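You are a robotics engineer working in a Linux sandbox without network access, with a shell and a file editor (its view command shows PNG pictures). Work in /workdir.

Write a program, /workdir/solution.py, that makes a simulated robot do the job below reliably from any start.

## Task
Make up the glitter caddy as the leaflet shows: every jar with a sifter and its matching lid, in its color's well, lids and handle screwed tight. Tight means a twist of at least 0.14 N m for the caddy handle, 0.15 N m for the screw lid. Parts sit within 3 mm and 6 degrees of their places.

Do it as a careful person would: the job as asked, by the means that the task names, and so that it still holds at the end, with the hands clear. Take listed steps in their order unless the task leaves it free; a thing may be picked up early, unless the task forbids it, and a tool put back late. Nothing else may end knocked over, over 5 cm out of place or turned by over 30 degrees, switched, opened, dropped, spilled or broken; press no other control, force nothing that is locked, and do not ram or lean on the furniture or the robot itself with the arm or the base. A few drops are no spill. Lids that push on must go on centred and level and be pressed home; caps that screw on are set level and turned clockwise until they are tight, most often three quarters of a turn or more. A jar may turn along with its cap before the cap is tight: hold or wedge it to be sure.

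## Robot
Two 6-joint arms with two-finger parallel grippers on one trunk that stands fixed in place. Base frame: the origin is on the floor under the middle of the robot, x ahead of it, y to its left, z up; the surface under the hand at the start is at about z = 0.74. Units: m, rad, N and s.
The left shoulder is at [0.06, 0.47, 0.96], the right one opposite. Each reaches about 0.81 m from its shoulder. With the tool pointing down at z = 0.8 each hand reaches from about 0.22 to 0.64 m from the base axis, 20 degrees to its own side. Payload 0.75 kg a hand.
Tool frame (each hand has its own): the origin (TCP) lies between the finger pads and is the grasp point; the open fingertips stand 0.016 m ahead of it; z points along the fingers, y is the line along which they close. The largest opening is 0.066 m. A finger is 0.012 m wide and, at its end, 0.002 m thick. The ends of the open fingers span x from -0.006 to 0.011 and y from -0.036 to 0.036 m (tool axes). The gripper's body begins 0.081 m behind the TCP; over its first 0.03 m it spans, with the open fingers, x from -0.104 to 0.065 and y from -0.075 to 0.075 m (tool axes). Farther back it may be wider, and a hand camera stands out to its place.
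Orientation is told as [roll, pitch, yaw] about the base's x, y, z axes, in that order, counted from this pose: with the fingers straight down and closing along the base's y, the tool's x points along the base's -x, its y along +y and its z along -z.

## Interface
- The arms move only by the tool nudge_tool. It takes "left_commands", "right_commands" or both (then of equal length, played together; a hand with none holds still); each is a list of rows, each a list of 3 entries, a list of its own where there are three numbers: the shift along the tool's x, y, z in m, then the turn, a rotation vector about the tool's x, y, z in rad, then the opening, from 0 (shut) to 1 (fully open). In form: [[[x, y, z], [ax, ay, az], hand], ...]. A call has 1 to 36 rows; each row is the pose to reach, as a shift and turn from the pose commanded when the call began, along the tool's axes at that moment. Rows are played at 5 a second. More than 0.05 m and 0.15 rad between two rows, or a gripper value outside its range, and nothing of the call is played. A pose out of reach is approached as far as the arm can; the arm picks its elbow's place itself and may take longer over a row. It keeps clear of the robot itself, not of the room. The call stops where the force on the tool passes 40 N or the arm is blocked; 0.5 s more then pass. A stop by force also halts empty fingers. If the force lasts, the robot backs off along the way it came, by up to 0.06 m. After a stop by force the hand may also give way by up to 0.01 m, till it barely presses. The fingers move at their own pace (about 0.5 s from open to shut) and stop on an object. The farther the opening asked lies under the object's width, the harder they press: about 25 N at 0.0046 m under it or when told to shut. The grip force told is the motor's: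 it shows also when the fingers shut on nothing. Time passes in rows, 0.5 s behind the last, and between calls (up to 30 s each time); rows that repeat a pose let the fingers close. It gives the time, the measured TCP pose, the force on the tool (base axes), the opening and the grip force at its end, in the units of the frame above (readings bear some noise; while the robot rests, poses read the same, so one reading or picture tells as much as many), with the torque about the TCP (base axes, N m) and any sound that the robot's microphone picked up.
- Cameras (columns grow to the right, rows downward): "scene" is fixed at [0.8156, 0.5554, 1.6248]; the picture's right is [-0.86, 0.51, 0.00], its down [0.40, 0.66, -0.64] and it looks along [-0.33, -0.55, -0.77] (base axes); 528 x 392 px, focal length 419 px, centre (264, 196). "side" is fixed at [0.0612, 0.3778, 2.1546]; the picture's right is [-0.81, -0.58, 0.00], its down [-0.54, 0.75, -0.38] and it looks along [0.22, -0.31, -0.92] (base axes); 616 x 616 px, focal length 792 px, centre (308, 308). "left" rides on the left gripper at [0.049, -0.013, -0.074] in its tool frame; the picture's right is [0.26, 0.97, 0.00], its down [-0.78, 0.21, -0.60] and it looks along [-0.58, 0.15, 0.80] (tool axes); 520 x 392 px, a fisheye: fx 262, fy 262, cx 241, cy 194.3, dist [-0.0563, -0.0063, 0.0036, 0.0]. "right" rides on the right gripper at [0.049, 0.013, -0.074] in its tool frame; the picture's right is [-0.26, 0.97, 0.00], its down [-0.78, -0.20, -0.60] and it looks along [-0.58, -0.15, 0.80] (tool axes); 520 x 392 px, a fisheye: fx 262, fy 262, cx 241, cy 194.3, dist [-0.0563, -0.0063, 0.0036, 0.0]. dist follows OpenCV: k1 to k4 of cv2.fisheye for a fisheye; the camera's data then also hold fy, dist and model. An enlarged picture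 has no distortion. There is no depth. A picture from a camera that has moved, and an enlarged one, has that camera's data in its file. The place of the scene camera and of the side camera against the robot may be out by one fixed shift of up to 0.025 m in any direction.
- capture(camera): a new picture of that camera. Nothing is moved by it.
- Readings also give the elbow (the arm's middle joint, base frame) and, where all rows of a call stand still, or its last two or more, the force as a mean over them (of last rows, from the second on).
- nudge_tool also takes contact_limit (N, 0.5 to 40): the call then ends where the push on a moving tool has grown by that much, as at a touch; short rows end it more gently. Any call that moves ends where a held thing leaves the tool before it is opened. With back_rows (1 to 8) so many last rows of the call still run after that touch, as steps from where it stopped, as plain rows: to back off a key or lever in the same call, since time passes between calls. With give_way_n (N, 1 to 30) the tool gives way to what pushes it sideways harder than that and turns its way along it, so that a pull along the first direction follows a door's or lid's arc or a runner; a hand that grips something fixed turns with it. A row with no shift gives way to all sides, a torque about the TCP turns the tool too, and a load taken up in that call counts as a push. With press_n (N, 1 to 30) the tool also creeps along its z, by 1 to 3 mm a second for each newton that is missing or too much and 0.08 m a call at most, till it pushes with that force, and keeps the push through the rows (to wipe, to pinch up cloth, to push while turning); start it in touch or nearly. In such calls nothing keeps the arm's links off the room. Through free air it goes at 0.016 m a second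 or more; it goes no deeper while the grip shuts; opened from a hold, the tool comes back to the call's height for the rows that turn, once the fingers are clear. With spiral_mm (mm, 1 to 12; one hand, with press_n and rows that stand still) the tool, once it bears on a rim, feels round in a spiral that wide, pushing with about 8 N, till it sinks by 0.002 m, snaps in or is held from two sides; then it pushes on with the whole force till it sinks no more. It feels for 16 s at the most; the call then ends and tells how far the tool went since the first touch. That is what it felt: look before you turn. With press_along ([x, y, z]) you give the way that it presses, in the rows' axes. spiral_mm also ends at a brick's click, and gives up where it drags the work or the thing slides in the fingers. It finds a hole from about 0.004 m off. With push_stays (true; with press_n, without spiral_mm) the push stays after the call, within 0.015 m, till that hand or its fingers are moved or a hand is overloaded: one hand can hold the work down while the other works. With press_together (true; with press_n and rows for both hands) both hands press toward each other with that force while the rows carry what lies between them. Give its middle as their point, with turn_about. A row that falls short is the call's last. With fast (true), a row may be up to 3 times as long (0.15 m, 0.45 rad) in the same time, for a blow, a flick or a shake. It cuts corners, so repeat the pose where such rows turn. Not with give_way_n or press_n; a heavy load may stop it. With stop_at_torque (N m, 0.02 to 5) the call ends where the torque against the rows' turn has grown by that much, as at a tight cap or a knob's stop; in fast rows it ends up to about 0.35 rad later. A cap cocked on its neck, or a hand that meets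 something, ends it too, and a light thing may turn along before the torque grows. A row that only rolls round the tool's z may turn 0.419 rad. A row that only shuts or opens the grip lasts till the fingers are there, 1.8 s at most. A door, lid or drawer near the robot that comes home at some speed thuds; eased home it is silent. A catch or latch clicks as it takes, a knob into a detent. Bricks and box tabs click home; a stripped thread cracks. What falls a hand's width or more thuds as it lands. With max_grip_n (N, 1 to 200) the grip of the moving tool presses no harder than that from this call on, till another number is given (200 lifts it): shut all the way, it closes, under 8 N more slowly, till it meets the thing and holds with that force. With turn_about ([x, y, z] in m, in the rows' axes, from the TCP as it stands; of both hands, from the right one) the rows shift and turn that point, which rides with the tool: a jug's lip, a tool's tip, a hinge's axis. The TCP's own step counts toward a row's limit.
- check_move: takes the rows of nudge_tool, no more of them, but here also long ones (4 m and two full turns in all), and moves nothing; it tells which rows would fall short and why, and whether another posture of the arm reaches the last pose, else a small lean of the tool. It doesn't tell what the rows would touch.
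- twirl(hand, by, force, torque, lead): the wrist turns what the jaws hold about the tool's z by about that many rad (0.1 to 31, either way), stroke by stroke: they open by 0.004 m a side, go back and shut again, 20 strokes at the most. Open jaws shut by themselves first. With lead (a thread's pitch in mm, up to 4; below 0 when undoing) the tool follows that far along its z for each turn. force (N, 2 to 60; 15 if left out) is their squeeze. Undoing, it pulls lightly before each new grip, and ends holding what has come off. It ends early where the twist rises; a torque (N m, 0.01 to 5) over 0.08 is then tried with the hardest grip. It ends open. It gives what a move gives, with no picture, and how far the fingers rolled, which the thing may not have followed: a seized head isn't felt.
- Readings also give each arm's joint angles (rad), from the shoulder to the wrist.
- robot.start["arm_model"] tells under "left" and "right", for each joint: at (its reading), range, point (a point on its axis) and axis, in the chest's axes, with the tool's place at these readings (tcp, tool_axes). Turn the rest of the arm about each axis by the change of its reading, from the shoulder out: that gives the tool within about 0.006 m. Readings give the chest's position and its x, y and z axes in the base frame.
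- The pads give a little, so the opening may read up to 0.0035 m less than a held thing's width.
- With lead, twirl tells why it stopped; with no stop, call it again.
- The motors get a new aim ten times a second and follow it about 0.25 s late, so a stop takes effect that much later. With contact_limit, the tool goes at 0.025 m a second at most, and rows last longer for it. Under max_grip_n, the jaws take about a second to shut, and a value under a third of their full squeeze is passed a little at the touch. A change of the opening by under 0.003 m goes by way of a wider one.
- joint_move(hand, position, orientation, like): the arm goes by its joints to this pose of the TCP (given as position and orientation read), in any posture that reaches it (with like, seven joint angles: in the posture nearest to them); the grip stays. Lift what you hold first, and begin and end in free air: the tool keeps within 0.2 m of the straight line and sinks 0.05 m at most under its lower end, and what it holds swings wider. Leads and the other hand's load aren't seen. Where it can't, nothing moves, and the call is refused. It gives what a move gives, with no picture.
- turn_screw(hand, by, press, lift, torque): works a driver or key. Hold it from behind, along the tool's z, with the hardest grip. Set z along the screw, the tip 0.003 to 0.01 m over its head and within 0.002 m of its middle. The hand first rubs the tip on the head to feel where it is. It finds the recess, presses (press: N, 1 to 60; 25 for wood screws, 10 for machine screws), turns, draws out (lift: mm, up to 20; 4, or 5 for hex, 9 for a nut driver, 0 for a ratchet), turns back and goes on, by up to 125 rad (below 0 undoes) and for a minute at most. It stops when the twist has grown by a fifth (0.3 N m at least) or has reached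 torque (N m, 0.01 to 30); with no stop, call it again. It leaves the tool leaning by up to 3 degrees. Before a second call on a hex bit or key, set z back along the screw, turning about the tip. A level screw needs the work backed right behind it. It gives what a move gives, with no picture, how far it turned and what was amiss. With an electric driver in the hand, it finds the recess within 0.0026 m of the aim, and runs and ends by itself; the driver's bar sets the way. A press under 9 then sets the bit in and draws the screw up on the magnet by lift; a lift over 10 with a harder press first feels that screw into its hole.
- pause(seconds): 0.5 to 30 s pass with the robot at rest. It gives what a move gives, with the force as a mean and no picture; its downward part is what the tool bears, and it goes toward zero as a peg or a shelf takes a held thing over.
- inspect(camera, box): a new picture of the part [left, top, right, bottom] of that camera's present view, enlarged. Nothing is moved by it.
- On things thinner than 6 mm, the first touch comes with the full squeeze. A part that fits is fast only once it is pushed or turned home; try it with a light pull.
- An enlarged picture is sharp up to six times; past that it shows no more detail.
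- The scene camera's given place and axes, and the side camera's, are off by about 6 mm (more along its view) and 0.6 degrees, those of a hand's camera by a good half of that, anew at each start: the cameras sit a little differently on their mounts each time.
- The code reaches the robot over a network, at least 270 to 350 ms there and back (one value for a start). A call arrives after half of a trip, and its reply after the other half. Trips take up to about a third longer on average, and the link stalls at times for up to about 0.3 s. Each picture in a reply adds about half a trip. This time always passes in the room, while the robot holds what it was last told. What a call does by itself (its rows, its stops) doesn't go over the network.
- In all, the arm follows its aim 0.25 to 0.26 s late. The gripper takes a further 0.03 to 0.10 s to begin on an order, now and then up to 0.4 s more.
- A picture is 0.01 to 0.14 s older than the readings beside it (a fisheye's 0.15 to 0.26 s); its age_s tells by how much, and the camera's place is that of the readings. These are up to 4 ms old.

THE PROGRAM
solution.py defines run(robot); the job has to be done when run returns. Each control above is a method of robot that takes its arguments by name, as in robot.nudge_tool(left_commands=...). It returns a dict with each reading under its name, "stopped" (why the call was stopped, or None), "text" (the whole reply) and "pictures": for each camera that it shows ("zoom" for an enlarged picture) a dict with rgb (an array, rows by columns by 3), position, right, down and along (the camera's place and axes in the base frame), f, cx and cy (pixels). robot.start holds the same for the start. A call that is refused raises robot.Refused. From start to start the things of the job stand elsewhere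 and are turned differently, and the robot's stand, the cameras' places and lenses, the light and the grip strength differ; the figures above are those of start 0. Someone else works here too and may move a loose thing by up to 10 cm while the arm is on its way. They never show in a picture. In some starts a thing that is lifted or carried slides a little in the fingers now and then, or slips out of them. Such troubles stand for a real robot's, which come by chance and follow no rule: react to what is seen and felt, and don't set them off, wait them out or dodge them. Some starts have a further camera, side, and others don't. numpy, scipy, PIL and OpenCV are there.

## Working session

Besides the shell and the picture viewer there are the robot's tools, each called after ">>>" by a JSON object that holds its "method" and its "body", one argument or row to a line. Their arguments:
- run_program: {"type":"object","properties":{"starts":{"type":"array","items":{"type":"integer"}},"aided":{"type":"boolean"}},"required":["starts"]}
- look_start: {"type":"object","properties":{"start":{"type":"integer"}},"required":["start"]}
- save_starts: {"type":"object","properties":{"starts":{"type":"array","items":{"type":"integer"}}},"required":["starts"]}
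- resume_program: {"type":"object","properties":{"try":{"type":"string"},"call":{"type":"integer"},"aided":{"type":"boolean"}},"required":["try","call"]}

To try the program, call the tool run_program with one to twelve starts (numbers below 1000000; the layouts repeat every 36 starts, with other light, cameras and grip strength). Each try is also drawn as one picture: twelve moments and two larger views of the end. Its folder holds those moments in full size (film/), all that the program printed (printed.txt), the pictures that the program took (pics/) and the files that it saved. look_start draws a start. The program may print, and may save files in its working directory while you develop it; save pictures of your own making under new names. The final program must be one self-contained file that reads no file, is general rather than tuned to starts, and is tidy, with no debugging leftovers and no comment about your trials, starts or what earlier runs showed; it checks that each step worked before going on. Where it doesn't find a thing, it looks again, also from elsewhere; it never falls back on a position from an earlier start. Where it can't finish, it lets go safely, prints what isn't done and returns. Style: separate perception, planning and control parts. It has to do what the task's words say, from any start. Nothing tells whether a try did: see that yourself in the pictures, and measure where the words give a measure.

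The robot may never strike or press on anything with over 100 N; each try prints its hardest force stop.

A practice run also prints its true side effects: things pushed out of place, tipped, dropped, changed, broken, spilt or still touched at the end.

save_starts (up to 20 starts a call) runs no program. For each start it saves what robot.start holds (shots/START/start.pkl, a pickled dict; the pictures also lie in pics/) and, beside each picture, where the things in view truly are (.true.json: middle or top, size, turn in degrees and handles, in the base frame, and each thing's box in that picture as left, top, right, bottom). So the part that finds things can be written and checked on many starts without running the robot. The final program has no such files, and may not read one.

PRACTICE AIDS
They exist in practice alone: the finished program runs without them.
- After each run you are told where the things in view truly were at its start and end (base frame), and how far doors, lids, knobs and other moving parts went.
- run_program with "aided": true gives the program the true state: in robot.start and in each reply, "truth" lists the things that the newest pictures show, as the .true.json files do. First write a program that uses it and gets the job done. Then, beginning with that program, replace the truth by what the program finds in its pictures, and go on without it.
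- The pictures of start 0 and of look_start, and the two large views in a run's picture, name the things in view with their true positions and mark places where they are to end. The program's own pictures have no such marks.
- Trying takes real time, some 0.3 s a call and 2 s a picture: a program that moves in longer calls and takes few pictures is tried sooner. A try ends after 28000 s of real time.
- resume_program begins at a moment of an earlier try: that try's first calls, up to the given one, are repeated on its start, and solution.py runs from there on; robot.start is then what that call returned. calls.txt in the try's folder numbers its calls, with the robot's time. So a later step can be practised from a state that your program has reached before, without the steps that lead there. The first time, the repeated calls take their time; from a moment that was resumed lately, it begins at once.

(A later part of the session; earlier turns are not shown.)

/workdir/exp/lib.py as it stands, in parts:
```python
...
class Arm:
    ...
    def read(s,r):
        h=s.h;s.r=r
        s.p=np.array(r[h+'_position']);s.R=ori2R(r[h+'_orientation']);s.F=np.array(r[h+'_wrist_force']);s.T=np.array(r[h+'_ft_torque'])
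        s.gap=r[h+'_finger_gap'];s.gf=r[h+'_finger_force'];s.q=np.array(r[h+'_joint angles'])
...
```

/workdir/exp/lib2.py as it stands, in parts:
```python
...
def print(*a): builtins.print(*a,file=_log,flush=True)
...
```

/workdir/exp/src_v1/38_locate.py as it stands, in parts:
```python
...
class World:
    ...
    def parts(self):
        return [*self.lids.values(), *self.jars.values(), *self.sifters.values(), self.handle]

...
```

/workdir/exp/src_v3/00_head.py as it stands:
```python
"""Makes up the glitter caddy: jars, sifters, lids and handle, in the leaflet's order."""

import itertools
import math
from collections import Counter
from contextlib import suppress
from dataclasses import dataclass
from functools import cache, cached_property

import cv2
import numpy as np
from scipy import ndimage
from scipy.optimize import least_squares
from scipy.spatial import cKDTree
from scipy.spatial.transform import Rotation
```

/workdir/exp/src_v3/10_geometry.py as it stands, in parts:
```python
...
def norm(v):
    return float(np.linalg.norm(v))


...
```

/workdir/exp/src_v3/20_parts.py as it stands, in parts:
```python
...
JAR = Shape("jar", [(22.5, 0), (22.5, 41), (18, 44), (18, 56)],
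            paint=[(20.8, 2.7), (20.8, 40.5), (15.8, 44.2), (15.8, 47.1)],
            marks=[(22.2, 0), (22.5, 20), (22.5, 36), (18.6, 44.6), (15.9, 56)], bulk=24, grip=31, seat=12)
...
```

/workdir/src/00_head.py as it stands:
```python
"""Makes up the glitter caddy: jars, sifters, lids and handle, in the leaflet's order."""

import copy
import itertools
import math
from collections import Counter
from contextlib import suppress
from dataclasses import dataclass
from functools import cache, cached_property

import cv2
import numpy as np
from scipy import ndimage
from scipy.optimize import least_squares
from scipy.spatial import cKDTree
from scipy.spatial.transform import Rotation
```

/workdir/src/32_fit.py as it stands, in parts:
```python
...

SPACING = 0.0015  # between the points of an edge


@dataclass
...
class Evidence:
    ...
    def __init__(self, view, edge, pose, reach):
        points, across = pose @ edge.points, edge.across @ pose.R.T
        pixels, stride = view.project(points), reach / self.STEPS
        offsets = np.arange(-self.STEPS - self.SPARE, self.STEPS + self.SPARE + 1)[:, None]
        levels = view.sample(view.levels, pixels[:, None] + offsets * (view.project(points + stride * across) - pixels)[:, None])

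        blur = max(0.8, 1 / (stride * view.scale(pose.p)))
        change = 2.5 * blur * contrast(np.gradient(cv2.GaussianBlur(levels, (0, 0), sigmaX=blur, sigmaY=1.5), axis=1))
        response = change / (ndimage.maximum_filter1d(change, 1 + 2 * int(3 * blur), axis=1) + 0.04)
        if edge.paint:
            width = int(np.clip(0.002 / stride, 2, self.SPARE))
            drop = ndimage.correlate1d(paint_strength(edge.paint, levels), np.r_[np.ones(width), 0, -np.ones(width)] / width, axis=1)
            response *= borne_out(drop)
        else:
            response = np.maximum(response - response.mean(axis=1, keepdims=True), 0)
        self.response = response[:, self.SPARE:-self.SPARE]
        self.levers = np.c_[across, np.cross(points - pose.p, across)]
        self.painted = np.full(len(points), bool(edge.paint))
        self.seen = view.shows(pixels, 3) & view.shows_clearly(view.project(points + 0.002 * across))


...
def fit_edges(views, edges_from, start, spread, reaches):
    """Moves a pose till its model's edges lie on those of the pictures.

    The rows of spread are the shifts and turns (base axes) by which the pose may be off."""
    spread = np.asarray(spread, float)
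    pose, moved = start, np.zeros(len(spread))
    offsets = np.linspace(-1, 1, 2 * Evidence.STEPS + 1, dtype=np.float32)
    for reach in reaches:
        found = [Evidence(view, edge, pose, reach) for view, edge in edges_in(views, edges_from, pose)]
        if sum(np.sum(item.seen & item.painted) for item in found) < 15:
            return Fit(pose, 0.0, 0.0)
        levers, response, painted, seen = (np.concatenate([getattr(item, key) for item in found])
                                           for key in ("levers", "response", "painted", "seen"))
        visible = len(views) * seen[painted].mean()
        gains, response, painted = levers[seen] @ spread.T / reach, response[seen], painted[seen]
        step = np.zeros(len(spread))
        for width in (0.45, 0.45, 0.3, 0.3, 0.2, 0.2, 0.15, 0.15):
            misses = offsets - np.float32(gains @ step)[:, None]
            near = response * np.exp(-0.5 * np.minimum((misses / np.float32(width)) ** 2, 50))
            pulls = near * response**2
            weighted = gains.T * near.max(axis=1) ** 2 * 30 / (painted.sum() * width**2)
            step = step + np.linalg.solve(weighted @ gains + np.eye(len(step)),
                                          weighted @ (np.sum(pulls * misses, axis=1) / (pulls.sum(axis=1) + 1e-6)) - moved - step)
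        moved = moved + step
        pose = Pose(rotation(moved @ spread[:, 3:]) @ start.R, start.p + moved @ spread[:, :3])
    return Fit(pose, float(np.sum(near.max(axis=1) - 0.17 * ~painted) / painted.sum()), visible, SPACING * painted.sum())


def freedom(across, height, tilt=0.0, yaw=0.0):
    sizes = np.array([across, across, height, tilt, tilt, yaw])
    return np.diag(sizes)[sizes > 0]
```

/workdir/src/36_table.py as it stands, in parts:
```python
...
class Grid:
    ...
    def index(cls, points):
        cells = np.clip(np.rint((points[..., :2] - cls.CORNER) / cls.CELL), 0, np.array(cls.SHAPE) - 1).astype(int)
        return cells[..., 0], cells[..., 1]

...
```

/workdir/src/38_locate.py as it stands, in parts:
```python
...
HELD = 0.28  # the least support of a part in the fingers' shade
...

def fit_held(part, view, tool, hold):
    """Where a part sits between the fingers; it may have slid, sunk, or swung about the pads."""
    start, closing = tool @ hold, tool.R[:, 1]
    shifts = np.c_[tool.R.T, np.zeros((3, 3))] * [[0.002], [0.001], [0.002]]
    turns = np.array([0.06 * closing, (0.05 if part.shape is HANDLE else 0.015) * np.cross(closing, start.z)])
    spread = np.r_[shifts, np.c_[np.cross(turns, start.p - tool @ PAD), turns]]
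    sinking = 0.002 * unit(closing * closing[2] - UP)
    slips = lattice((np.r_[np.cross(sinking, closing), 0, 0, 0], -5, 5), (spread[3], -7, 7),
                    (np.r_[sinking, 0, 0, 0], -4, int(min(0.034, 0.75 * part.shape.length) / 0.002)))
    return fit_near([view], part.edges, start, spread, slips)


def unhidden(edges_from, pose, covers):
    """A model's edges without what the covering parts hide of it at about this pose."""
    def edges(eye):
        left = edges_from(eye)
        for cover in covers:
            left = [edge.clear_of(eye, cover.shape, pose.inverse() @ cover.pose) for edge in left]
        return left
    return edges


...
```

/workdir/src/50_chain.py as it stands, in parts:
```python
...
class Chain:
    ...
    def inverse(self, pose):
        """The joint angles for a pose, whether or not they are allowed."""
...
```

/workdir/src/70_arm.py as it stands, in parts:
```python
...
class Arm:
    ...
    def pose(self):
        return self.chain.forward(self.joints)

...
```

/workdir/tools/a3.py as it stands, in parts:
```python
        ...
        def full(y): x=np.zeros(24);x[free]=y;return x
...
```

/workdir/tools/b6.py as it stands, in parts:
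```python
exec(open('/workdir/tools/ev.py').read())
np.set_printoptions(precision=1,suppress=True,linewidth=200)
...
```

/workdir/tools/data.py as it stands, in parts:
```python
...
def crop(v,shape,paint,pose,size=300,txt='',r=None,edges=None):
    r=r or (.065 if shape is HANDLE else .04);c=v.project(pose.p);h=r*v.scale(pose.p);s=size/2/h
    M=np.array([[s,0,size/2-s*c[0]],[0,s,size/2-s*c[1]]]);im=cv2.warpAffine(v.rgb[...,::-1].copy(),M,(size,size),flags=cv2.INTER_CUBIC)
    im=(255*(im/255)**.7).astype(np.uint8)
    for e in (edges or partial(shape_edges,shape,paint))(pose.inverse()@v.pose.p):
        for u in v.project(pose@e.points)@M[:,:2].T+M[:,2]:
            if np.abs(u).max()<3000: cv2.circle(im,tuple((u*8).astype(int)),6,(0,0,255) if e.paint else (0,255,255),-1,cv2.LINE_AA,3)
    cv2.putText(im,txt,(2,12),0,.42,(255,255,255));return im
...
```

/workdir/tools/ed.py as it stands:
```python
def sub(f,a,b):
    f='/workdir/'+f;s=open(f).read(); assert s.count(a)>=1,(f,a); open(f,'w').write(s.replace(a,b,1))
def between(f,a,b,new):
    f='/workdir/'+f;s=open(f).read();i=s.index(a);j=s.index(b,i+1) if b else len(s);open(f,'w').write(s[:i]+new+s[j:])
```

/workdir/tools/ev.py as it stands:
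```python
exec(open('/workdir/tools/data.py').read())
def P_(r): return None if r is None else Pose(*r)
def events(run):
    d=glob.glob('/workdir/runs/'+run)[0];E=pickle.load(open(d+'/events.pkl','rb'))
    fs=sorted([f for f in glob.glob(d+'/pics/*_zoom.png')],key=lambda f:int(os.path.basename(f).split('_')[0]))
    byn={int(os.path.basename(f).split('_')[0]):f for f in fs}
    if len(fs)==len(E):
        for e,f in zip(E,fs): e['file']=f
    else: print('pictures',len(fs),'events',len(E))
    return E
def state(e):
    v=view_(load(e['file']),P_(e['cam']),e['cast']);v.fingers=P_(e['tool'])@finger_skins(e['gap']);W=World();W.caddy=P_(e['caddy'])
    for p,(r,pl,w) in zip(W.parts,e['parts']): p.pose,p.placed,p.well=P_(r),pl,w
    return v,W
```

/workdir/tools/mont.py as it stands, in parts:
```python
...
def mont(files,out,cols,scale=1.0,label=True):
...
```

```bash
cd /workdir && python - <<'E'
exec(open('tools/ed.py').read())
sub('src/32_fit.py','''    spread = np.asarray(spread, float)
    pose, moved''','''    spread = block_diag(spread, BLEED)
    pose, moved''')
sub('src/32_fit.py','np.c_[across, np.cross(points - pose.p, across)]','np.c_[across, np.cross(points - pose.p, across), np.full(len(points), bool(edge.paint))]')
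sub('src/32_fit.py','moved @ spread[:, 3:])','moved @ spread[:, 3:6])')
sub('src/32_fit.py','SPACING = 0.0015  # between the points of an edge\n','SPACING = 0.0015  # between the points of an edge\nBLEED = 0.0003  # light and shade make a silhouette look this much larger or smaller\n')
sub('src/00_head.py','from scipy.optimize','from scipy.linalg import block_diag\nfrom scipy.optimize')
E
cat > tools/b7.py <<'E'
exec(open('/workdir/tools/ev.py').read())
import inspect
np.set_printoptions(precision=1,suppress=True,linewidth=200)
src=open('/workdir/src/38_locate.py').read();src=src[src.index('def fit_held'):src.index('def unhidden')]
V=eval(sys.argv[1]);out={}
for run in sorted(glob.glob('/workdir/runs/02[79]_*')):
    if '81' in run or '112' in run: continue
    H={}
    for e in events(os.path.basename(run)):
        if e['load'] is None: continue
        if '72' in run and e['n']>350 : continue
        v,W=state(e);s=W.parts[e['load']];G=P_(e['G']);tool=P_(e['tool'])
        t=min([G@np.array(t['centre']) for t in e['truth'] if s.shape.name in t['name']],key=lambda c:norm(c-s.pose.p))
        if norm(t-s.pose.p)>.03: continue
        for k,(BLEED,sp) in enumerate(V):
            exec(src.replace('[[0.002], [0.001], [0.002]]',str([[x/1000] for x in sp])))
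            if 'pick' in e['who'] or k not in H: H[k]=P_(e['hold'])
            f=fit_held(s,v,tool,H[k])
            if f.support>HELD: H[k]=tool.inverse()@f.pose
            out.setdefault((s.shape.name,'pick' in e['who'],k),[]).append(((tool@H[k]).p-t)@tool.R*1000)
        if 'pick' in e['who']: H0=P_(e['hold'])
        out.setdefault((s.shape.name,'pick' in e['who'],-1),[]).append(((tool@H0).p-t)@tool.R*1000)
for key,d in sorted(out.items()):
    d=np.array(d);n=np.linalg.norm(d,axis=1);print(key,len(d),'mean',d.mean(0),'rms',np.sqrt(np.mean(np.minimum(d**2,16),0)).round(2),'%.2f'%np.sqrt(np.mean(np.minimum(n,5)**2)),np.sort(n)[-6:])
E
time python tools/b7.py "[(1e-7,(2,1,2)),(.0003,(2,1,2)),(.0003,(1.5,.7,1.2)),(.0005,(1,.5,1))]"
```

```text
('handle', False, -1) 10 mean [-2.   1.  -5.4] rms [2.  1.3 2.5] 3.31 [ 2.8  2.8  3.2 11.4 11.7 25. ]
('handle', False, 0) 10 mean [-0.8  1.  -7.1] rms [1.4 1.6 2.7] 3.22 [ 2.   2.6  2.8 10.5 11.8 39.9]
('handle', False, 1) 10 mean [-0.3  0.4 -3.3] rms [1.5 0.8 2.4] 2.76 [ 2.5  2.5  2.8  2.8  2.8 19.6]
('handle', False, 2) 10 mean [-0.3  0.4 -3.2] rms [1.5 0.8 2.3] 2.72 [ 2.4  2.5  2.6  2.7  3.  19.7]
('handle', False, 3) 10 mean [-0.4  0.4 -3.4] rms [1.5 0.8 2.3] 2.71 [ 2.3  2.5  2.6  2.9  3.6 19.9]
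('handle', True, -1) 7 mean [ 0.8 -0.3 -1.1] rms [1.1 0.9 1.2] 1.86 [1.6 1.6 2.  2.1 2.1 2.3]
('handle', True, 0) 7 mean [ 0.3 -0.4 -0.9] rms [0.7 0.7 1.3] 1.59 [0.9 1.3 1.6 1.8 2.  2.1]
('handle', True, 1) 7 mean [ 0.7 -0.3 -1.6] rms [0.9 0.6 1.7] 2.03 [1.3 1.6 2.2 2.3 2.4 2.7]
('handle', True, 2) 7 mean [ 0.6 -0.3 -1.4] rms [0.8 0.6 1.5] 1.82 [1.4 1.6 1.9 2.1 2.2 2.3]
('handle', True, 3) 7 mean [ 0.6 -0.3 -1.4] rms [0.8 0.7 1.5] 1.83 [1.5 1.7 1.8 2.  2.1 2.2]
('jar', False, -1) 57 mean [-0.3 -0.6 -0.1] rms [1.1 1.1 1.1] 1.93 [3.1 3.3 3.4 3.5 3.6 4.5]
('jar', False, 0) 57 mean [-0.7 -0.2  0.3] rms [1.4 0.7 1.7] 2.34 [ 3.9  4.4  9.2 11.9 13.8 14.3]
('jar', False, 1) 57 mean [-0.7 -0.1  0.7] rms [1.4 0.7 1.9] 2.50 [ 9.8 10.7 12.  12.1 13.7 14.3]
('jar', False, 2) 57 mean [-0.7 -0.2  0.8] rms [1.4 0.7 1.9] 2.51 [10.1 11.1 11.8 12.1 14.1 15.4]
('jar', False, 3) 57 mean [-0.5 -0.4  0.9] rms [1.1 0.9 2. ] 2.56 [ 9.8 10.3 10.8 10.8 11.  12.2]
('jar', True, -1) 48 mean [-0.  -0.3 -0.6] rms [0.8 1.  1.3] 1.85 [2.5 2.8 2.8 2.8 2.9 4.9]
('jar', True, 0) 48 mean [-0.6 -0.1 -1.1] rms [1.2 0.7 1.5] 2.08 [2.8 2.9 3.  3.  3.9 4.7]
('jar', True, 1) 48 mean [-0.7 -0.1 -1.1] rms [1.2 0.7 1.5] 2.06 [2.8 3.  3.  3.  4.  4.7]
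('jar', True, 2) 48 mean [-0.7 -0.1 -1. ] rms [1.2 0.7 1.4] 2.04 [2.8 2.9 2.9 2.9 4.  4.7]
('jar', True, 3) 48 mean [-0.7 -0.1 -1. ] rms [1.2 0.8 1.4] 2.04 [2.9 2.9 3.  4.  4.  4.8]
('lid', False, -1) 34 mean [ 0.2  0.4 -0.1] rms [1.1 1.  1.2] 1.99 [2.6 2.7 2.8 3.  3.  4.4]
('lid', False, 0) 34 mean [-0.4 -0.  -0.5] rms [0.7 0.7 1.2] 1.53 [2.3 2.6 2.6 2.6 2.7 2.9]
('lid', False, 1) 34 mean [-0.4 -0.1 -0.5] rms [0.7 0.7 1.2] 1.52 [2.3 2.3 2.5 2.6 2.9 3. ]
('lid', False, 2) 34 mean [-0.3 -0.  -0.6] rms [0.7 0.7 1.2] 1.55 [2.1 2.1 2.3 2.6 2.7 3.1]
('lid', False, 3) 34 mean [-0.3  0.1 -0.7] rms [0.6 0.7 1.3] 1.62 [2.1 2.2 2.3 2.8 2.9 3.7]
('lid', True, -1) 31 mean [ 0.3 -0.2  0.1] rms [0.9 0.7 0.8] 1.40 [1.9 1.9 1.9 1.9 2.  2.8]
('lid', True, 0) 31 mean [-0.2 -0.1 -0.6] rms [0.6 0.5 1. ] 1.25 [1.5 1.5 1.6 1.6 2.1 2.8]
('lid', True, 1) 31 mean [-0.2 -0.1 -0.5] rms [0.7 0.5 0.9] 1.23 [1.5 1.5 1.5 1.6 2.1 3. ]
('lid', True, 2) 31 mean [-0.3 -0.1 -0.4] rms [0.7 0.5 0.8] 1.18 [1.5 1.5 1.6 1.6 1.8 3. ]
('lid', True, 3) 31 mean [-0.3 -0.1 -0.3] rms [0.6 0.5 0.8] 1.09 [1.5 1.5 1.6 1.6 1.6 2.2]
('sifter', False, -1) 51 mean [ 0.1 -0.2  0.1] rms [1.  0.9 1.3] 1.89 [2.8 2.8 3.2 3.2 3.3 3.4]
('sifter', False, 0) 51 mean [-0.5 -0.   0.5] rms [1.1 0.7 1.1] 1.76 [2.6 2.7 2.8 3.8 4.9 5.5]
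('sifter', False, 1) 51 mean [-0.2 -0.  -0. ] rms [0.8 0.7 0.8] 1.32 [1.9 1.9 2.2 2.3 2.5 2.9]
('sifter', False, 2) 51 mean [-0.1 -0.  -0.3] rms [0.7 0.7 0.8] 1.30 [1.7 1.9 2.  2.2 2.5 2.5]
('sifter', False, 3) 51 mean [ 0.1 -0.  -0.6] rms [0.8 0.7 1.1] 1.55 [2.1 2.1 2.5 2.9 3.5 3.8]
('sifter', True, -1) 42 mean [ 0.4 -0.3 -0.1] rms [0.9 0.8 1.1] 1.63 [2.1 2.1 2.3 3.1 3.3 4.4]
('sifter', True, 0) 42 mean [-0.4 -0.2 -0.2] rms [0.7 0.6 0.8] 1.23 [1.7 1.9 2.  2.1 2.2 2.2]
('sifter', True, 1) 42 mean [-0.1 -0.1 -0.6] rms [0.6 0.6 1. ] 1.30 [1.9 1.9 2.  2.1 2.1 2.3]
('sifter', True, 2) 42 mean [-0.1 -0.1 -0.7] rms [0.7 0.6 1.1] 1.40 [2.1 2.1 2.2 2.2 2.6 2.6]
('sifter', True, 3) 42 mean [ 0.1 -0.2 -1. ] rms [0.8 0.6 1.4] 1.77 [2.3 2.7 2.8 3.2 3.4 6.2]
real	2m29.272s
user	2m20.436s
sys	0m10.546s
```

```bash
cd /workdir && python - <<'E'
exec(open('tools/ed.py').read())
sub('src/38_locate.py','[[0.002], [0.001], [0.002]]','[[0.0017], [0.0008], [0.0015]]')
E
cat > tools/b8.py <<'E'
exec(open('/workdir/tools/ev.py').read())
np.set_printoptions(precision=1,suppress=True,linewidth=200)
ims=[];S=[]
for run in sorted(glob.glob('/workdir/runs/02[79]_*')):
    if '81' in run or '112' in run: continue
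    for e in events(os.path.basename(run)):
        if e['load'] is None or not 5<=e['load']<10: continue
        v,W=state(e);s=W.parts[e['load']];G=P_(e['G']);tool=P_(e['tool'])
        t=min([G@np.array(t['centre']) for t in e['truth'] if s.shape.name in t['name']],key=lambda c:norm(c-s.pose.p))
        if 'pick' in e['who']: H=P_(e['hold'])
        f=fit_held(s,v,tool,H);f0=fit_edges([v],s.edges,tool@H,freedom(.0015,.0015,.03),(.0035,.002))
        d=(f.pose.p-t)@tool.R*1000;S.append((f0.support,f0.visible))
        if norm(d)>5: print(run[-10:],e['n'],e['who'],d,'%.2f %.2f %.0f| %.2f %.2f %.0f'%(f.support,f.visible,f.length*1000,f0.support,f0.visible,f0.length*1000));ims+=[crop(v,JAR,s.paint,x.pose,380,'%d'%e['n']) for x in(f,f0)]
        elif f.support>HELD: H=tool.inverse()@f.pose
mont(ims[:16],'view/a.png',4);print(np.sort(S,0)[:12].T*100)
E
python tools/b8.py
```

```text
27_start72 189 ['set_in', 'insert', '_bring_over'] [-0.6 -1.1  9.5] 0.62 0.72 120| 0.53 0.65 111
27_start72 191 ['set_in', 'insert', '_bring_over'] [-4.1  0.3  3.6] 0.50 0.74 124| 0.54 0.74 126
27_start95 170 ['set_in', 'insert', '_bring_over'] [-1.2 -1.8 11.8] 0.44 0.81 134| 0.35 0.74 129
[[31.2 34.5 41.5 42.9 44.7 47.2 47.4 50.2 50.5 50.8 51.3 51.8]
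 [33.3 35.2 36.8 41.9 42.3 45.6 46.2 55.6 55.7 56.7 57.3 58.6]]
```

View /workdir/view/a.png

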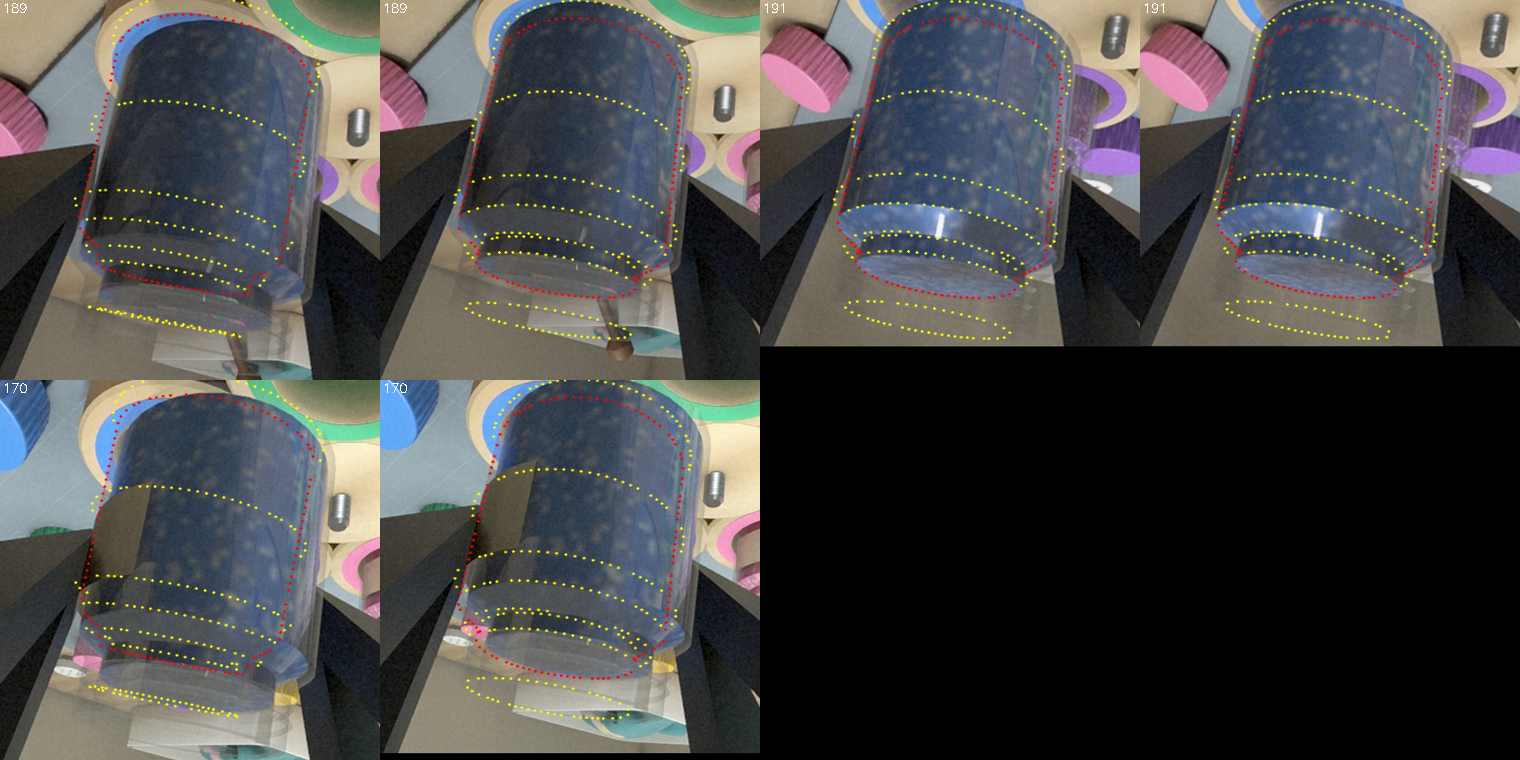

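```bash
cd /workdir && cat tools/bench.py | head -50; head -30 tools/cases.py; head -30 tools/b3.py
```

```text
"""near fits from disturbed starts: error at the part's foot, support when there and when not"""
exec(open('/workdir/tools/cases.py').read())
import collections
cv2.setNumThreads(1)
def edges_of(c):
    W,p=c['W'],c['part']
    return p.edges if c['kind'] in('hold','peep') else W.edges(p)
def reference(c):
    p=c['part'];ax=UP if c['true']['tilt']<=1 else p.pose.z
    if p.shape is HANDLE and c['kind']!='spot': ax=-c['tool'].z
    if abs(np.degrees(angle_between(ax,UP))-c['true']['tilt'])>4: return None
    P=c['true']['p'];W=c['W']
    if c['kind'] in('peep','seated') and norm(level(P-W.caddy.p))<.14:
        b=[t for t in c['e']['truth'] if 'base' in t['name']][0];R0=rotation([0,0,np.radians(b['yaw']+90)]);T=P_(c['e']['G'])@Pose(R0,np.array(b['centre'])+[0,0,.005]-.0059*R0[:,0])
        f=fit_edges([c['view']],unhidden(ring_edges,W.caddy,W.covers(W.caddy.p)),W.caddy,freedom(.003,.003,0,.04),(.005,.003,.002))
        P=(f.pose@T.inverse())@P
    return max((fit_edges([c['view']],edges_of(c),Pose.along(ax,P+dz*UP),freedom(.0008,.001,.015),(.003,.002)) for dz in(-.002,0,.002)),key=lambda f:f.support)
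def run_case(c,rng,absent=False):
    p,v,ref=c['part'],c['view'],c['ref'].pose
    if c['kind'] in('hold','peep'):
        T=c['tool'];st=ref.turned_about(T@PAD,rotation(T.R[:,1]*rng.uniform(-.15,.15))).shifted(T.R@[rng.uniform(-.006,.006),0,rng.uniform(-.006,.003)])
        return fit_held(p,v,T,T.inverse()@st)
    d=np.r_[rng.uniform(-.003,.003,2),rng.uniform(-.002,.002)]
    if absent: d=d+rng.uniform(.02,.06)*heading(rng.uniform(0,6.3))
    st=Pose(rotation(np.r_[rng.normal(0,.02,2),0])@ref.R,ref.p+d)
    return fit_near([v],edges_of(c),st,freedom(.003,.0015,.03,.03),around(.008,.002))
def bench(C,show=True):
    R=collections.defaultdict(list);rng=np.random.default_rng(1)
    for c in C:
        f=run_case(c,rng);foot=-UP*c['part'].shape.length/2
        err=norm(level(f.pose@foot-c['ref'].pose@foot))*1000
        neg=run_case(c,rng,True).support if c['kind'] in('spot','seated') else 0
        R[c['part'].shape.name,c['kind']].append((err,f.support,neg,c['run'][:3]+'_'+c['run'][9:]+'#%d'%c['n']));c['fit']=f
        c['view'].__dict__.pop('levels',None)
    for k,r in sorted(R.items()) if show else ():
        a=np.array([x[:3] for x in r]);print(k,len(r),'err50/90 %.1f %.1f'%tuple(np.percentile(a[:,0],[50,90])),'sup',np.percentile(a[:,1],[0,10,50]),'neg',np.percentile(a[:,2],[90,100]),' '.join('%s:%.1f/%.2f'%(x[3],x[0],x[1]) for x in r if x[0]>1.6))
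    return R
def gather(runs,**k):
    C=[]
    for c in cases(runs,**k):
        c['ref']=reference(c);c['view'].__dict__.pop('levels',None);c['W'].clutter=None
        if c['ref']: C.append(c)
    return C
if len(sys.argv)>1:
    C=gather(FULL);t=time.process_time();bench(C);print(len(C),time.process_time()-t)
"""collects (picture, state, part, true pose) cases from aided runs"""
exec(open('/workdir/tools/sv.py').read())
def true_of(e,W,part,near):
    T=ident(e['truth']);G=P_(e['G'])
    c=[t for s,p,t in T if s is part.shape]
    if not c: return None
    t=min(c,key=lambda t:norm(G@np.array(t['centre'])-near));return dict(t,p=G@np.array(t['centre']))
def cases(runs,kinds=('spot','hold','peep','seated'),shapes=None):
    for run in runs:
        E=events(run);last=None
        for i,e in enumerate(E):
            if e['load'] is not None: last=e['load']
            kind={'spot':'spot','check_hold':'hold','_bring_over':'peep','_accept':'seated','_take_anew':'seated'}.get(e['who'][-1])
            if kind not in kinds or not e['truth'] or 'file' not in e: continue
            W=World()
            for p,(r,pl,w) in zip(W.parts,e['parts']): p.pose,p.placed,p.well=P_(r),pl,w
            tool=P_(e['tool'])
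            part=W.parts[last] if kind!='spot' else min(W.loose,key=lambda p:norm(p.spot-tool@[0,0,.07]))
            if shapes and part.shape not in shapes or part.pose is None: continue
            t=true_of(e,W,part,part.pose.p)
            if t is None or norm(t['p']-part.pose.p)>.04: continue
            v,_=state(e);W.caddy=P_(e['caddy'])
            yield dict(run=run,n=e['n'],kind=kind,view=v,W=W,part=part,true=t,tool=tool,hold=P_(e['hold']),e=e)
FULL=['022_start18','022_start7']+['023_start%d'%s for s in (7,9,10,18,23)]
import sys;want=sys.argv[1:];sys.argv=sys.argv[:1]
exec(open('/workdir/tools/bench.py').read())
ims=[]
for w in want:
    r,n=w.split('#');r=r.replace('_','_start')
    for c in cases([r]):
        if c['n']==int(n):
            p=c['part'];f=fit_held(p,c['view'],c['tool'],c['hold']) if c['kind'] in('hold','peep') else reference(c)
            ims.append(crop(c['view'],p.shape,p.paint,f.pose,300,'%s %.2f'%(w,f.support),.045));print(w,c['kind'],(c['true']['p']-f.pose.p)*1000,c['true']['tilt'],np.degrees(angle_between(f.pose.z,UP)))
mont(ims,'view/a.png',5)
```

```bash
cd /workdir && wc -l src/*.py && cat build.sh && cat src/00_head.py src/10_geometry.py src/20_parts.py src/22_gripper.py
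```

```text
   18 src/00_head.py
  107 src/10_geometry.py
   89 src/20_parts.py
   26 src/22_gripper.py
  103 src/30_view.py
  207 src/32_fit.py
  119 src/36_table.py
   17 src/37_caddy.py
  215 src/38_locate.py
   93 src/44_calibration.py
   85 src/50_chain.py
  277 src/60_plan.py
  206 src/70_arm.py
  141 src/75_scout.py
  244 src/80_work.py
   70 src/90_job.py
 2017 total
#!/bin/sh
cd /workdir; cat src/*.py > solution.py; [ "$1" = final ] || cat tools/spy.py >> solution.py; python -m py_compile solution.py
"""Makes up the glitter caddy: jars, sifters, lids and handle, in the leaflet's order."""

import copy
import itertools
import math
from collections import Counter
from contextlib import suppress
from dataclasses import dataclass
from functools import cache, cached_property

import cv2
import numpy as np
from scipy import ndimage
from scipy.linalg import block_diag
from scipy.optimize import least_squares
from scipy.spatial import cKDTree
from scipy.spatial.transform import Rotation

# ======================================================================
# Geometry
# ======================================================================

UP = np.array([0.0, 0.0, 1.0])
TOOL_DOWN = np.diag([-1.0, 1.0, -1.0])


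def norm(v):
    return float(np.linalg.norm(v))


def unit(v):
    v = np.asarray(v, float)
    return v / np.maximum(np.linalg.norm(v, axis=-1, keepdims=True), 1e-12)


def angle_between(a, b):
    return math.acos(min(1.0, max(-1.0, float(unit(a) @ unit(b)))))


def heading(angle):
    """Level unit vector(s) at this angle from the x axis."""
    return np.stack([np.cos(angle), np.sin(angle), np.zeros_like(angle, float)], -1)


def circle(count):
    return heading(np.arange(count) * 2 * math.pi / count)


def level(v):
    return np.asarray(v) * [1.0, 1.0, 0.0]


def leaning(tilt, direction):
    return math.cos(tilt) * UP + math.sin(tilt) * unit(direction)


def bearing(v):
    return math.atan2(v[1], v[0])


def rotation(vector):
    return cv2.Rodrigues(np.asarray(vector, float))[0]


def rotation_vector(matrix):
    return Rotation.from_matrix(matrix).as_rotvec()


def rotation_onto(a, b):
    """The smallest rotation that turns direction a into direction b."""
    axis = np.cross(a, b)
    if norm(axis) < 1e-9:
        axis = np.cross(a, [0.6, 0.8, 0.0])
    return rotation(unit(axis) * angle_between(a, b))


class Pose:
    """A rigid transform with rotation R and position p."""

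    def __init__(self, R=None, p=(0.0, 0.0, 0.0)):
        self.R = np.eye(3) if R is None else np.asarray(R, float)
        self.p = np.array(p, float)

    @classmethod
    def along(cls, axis, p):
        return cls(rotation_onto(UP, unit(axis)), p)

    @property
    def z(self):
        return self.R[:, 2]

    def __matmul__(self, other):
        if isinstance(other, Pose):
            return Pose(self.R @ other.R, self.R @ other.p + self.p)
        return np.asarray(other, float) @ self.R.T + self.p

    def inverse(self):
        return Pose(self.R.T, -self.R.T @ self.p)

    def shifted(self, shift):
        return Pose(self.R, self.p + shift)

    def raised(self, height):
        return self.shifted(UP * height)

    def stepped(self, step):
        """This pose after a shift and a turn (six numbers) in its own axes."""
        return self @ Pose(rotation(step[3:]), step[:3])

    def step_to(self, other):
        relative = self.inverse() @ other
        return np.r_[relative.p, rotation_vector(relative.R)]

    def toward(self, other, share):
        return self.stepped(self.step_to(other) * share)

    def turned_about(self, point, R):
        return Pose(R @ self.R, point + R @ (self.p - point))


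def tool_axes(yaw, pitch=0.0):
    """Fingers down, facing along yaw, with their tips swung that way by pitch."""
    return rotation([0, 0, yaw]) @ rotation([0, -pitch, 0]) @ TOOL_DOWN


# ======================================================================
# The parts
# ======================================================================

COLOURS = ("pink", "gold", "green", "blue", "purple")  # anticlockwise round the caddy

WELL_CIRCLE = 0.062
RING_RADIUS, RING_HEIGHT = 0.0315, 0.0015
CADDY_HEIGHT = 0.022
CADDY_RADIUS = 0.100


def well_centre(colour):
    """Middle of a well's mouth in the caddy's frame, whose origin is at the stud's root."""
    return WELL_CIRCLE * heading(2 * math.pi * COLOURS.index(colour) / 5)


class Shape:
    """A solid of revolution about z with its origin at half height, given in millimetres.

    body is its outer profile, paint that of what shows its colour and marks are further
    visible circles, all as (radius, height over the foot). Most of its colour is seen at
    the height bulk, the pads take it at the height grip, and in its place its middle
    stands at the height seat over the origin of what carries it."""

    def __init__(self, name, body, paint=None, marks=(), bulk=0, grip=0, seat=0):
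        self.name = name
        self.length = body[-1][1] / 1000
        self.body, self.paint, self.marks = (np.reshape(profile, (-1, 2)) / 1000 - [0, self.length / 2]
                                             for profile in (body, paint or body, marks))
        self.radius = self.body[:, 0].max()
        self.bulk, self.grip = bulk / 1000 - self.length / 2, grip / 1000 - self.length / 2
        self.seat = seat / 1000

    def depth(self, axis):
        """How far its lowest point lies under its middle."""
        return float(np.max(self.body @ [norm(axis[:2]), -axis[2]]))

    @cache
    def skin(self, spacing):
        """Points all over its surface."""
        profile = np.r_[[[0, -self.length / 2]], self.body, [[0, self.length / 2]]]
        section = np.concatenate([np.linspace(a, b, 2 + int(norm(b - a) / spacing))[1:] for a, b in zip(profile, profile[1:])])
        return np.concatenate([radius * circle(1 + int(2 * math.pi * radius / spacing)) + height * UP for radius, height in section])


JAR = Shape("jar", [(22.5, 0), (22.5, 41), (18, 44), (18, 56)],
            paint=[(20.8, 2.7), (20.8, 40.5), (15.8, 44.2), (15.8, 47.1)],
            marks=[(22.2, 0), (22.5, 20), (22.5, 36), (18.6, 44.6), (15.9, 56)], bulk=24, grip=31, seat=12)
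SIFTER = Shape("sifter", [(14.5, 0), (14.5, 5.5), (18, 5.6), (18, 15.4)], marks=[(1.6, 15.7)], bulk=13, grip=13, seat=30)
LID = Shape("lid", [(23, 0), (23, 22)], paint=[(22.6, 0), (22.6, 21.5)], bulk=16, grip=13, seat=29)
HANDLE = Shape("handle", [(10, 0), (10, 11), (6.8, 27), (6.8, 79.5), (16.7, 91.5), (16.7, 104), (8, 112)],
               bulk=98, grip=98, seat=56)
STUD = Shape("stud", [(4, 0), (4, 12)], grip=11.5)
PETAL = Shape("petal", [(38, 0), (38, 22)])


@dataclass(eq=False)
class Part:
    shape: Shape
    paint: str
    well: str = None  # the colour of the well that it belongs to
    pose: Pose = None  # None while it has to be looked for
    placed: bool = False
    done: bool = False
    last_spot: np.ndarray = None

    def __str__(self):
        return f"{self.shape.name} for the {self.well} well" if self.well else self.shape.name

    @property
    def spot(self):
        return self.pose @ (UP * self.shape.bulk)

    @property
    def ends(self):
        return self.pose @ np.outer([-0.5, 0.5], UP * self.shape.length)

    @property
    def cloud(self):
        return self.pose @ self.shape.skin(0.002)

    def lose(self):
        self.last_spot, self.pose, self.placed, self.done = self.spot, None, False, False

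    def edges(self, eye):
        return shape_edges(self.shape, self.paint, eye)


# ======================================================================
# The gripper
# ======================================================================

FULL_GAP = 0.066
PAD = np.array([0.0, 0.0, 0.009])  # where the pads' ends bear, in the tool's frame


def finger_skins(gap):
    """Points on each of the two fingers, in the tool's frame."""
    z = np.array([16.5, 10, 3, -5, -14, -24, -38, -55])
    back, front, thickness = (np.interp(-z, [-16.5, 38, 55], sizes) for sizes in ([-5, -22, -26], [7, 24, 27], [2.5, 22, 22]))
    return np.array([np.concatenate([np.c_[x, side * (gap * 500 + depth * thickness), z]
                                     for x in (back, (back + front) / 2, front) for depth in (0, 1)]) for side in (-1, 1)]) / 1000


@cache
def gripper_points(gap):
    """Points on the gripper's skin, with a margin round its body."""
    rail = itertools.product((-25, 0, 25), range(-80, 81, 16), (-74, -105))
    camera = itertools.product((40, 70), (-25, 0, 25), (-64, -90))
    housing = itertools.product((-115, -95, -75, -55, -35), (-36, -12, 12, 36), (-99, -150))
    wrist = itertools.product((-35, 35), (-35, 0, 35), (-150, -200))
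    return np.concatenate([*finger_skins(gap), np.array([*rail, *camera, *housing, *wrist]) / 1000])
```

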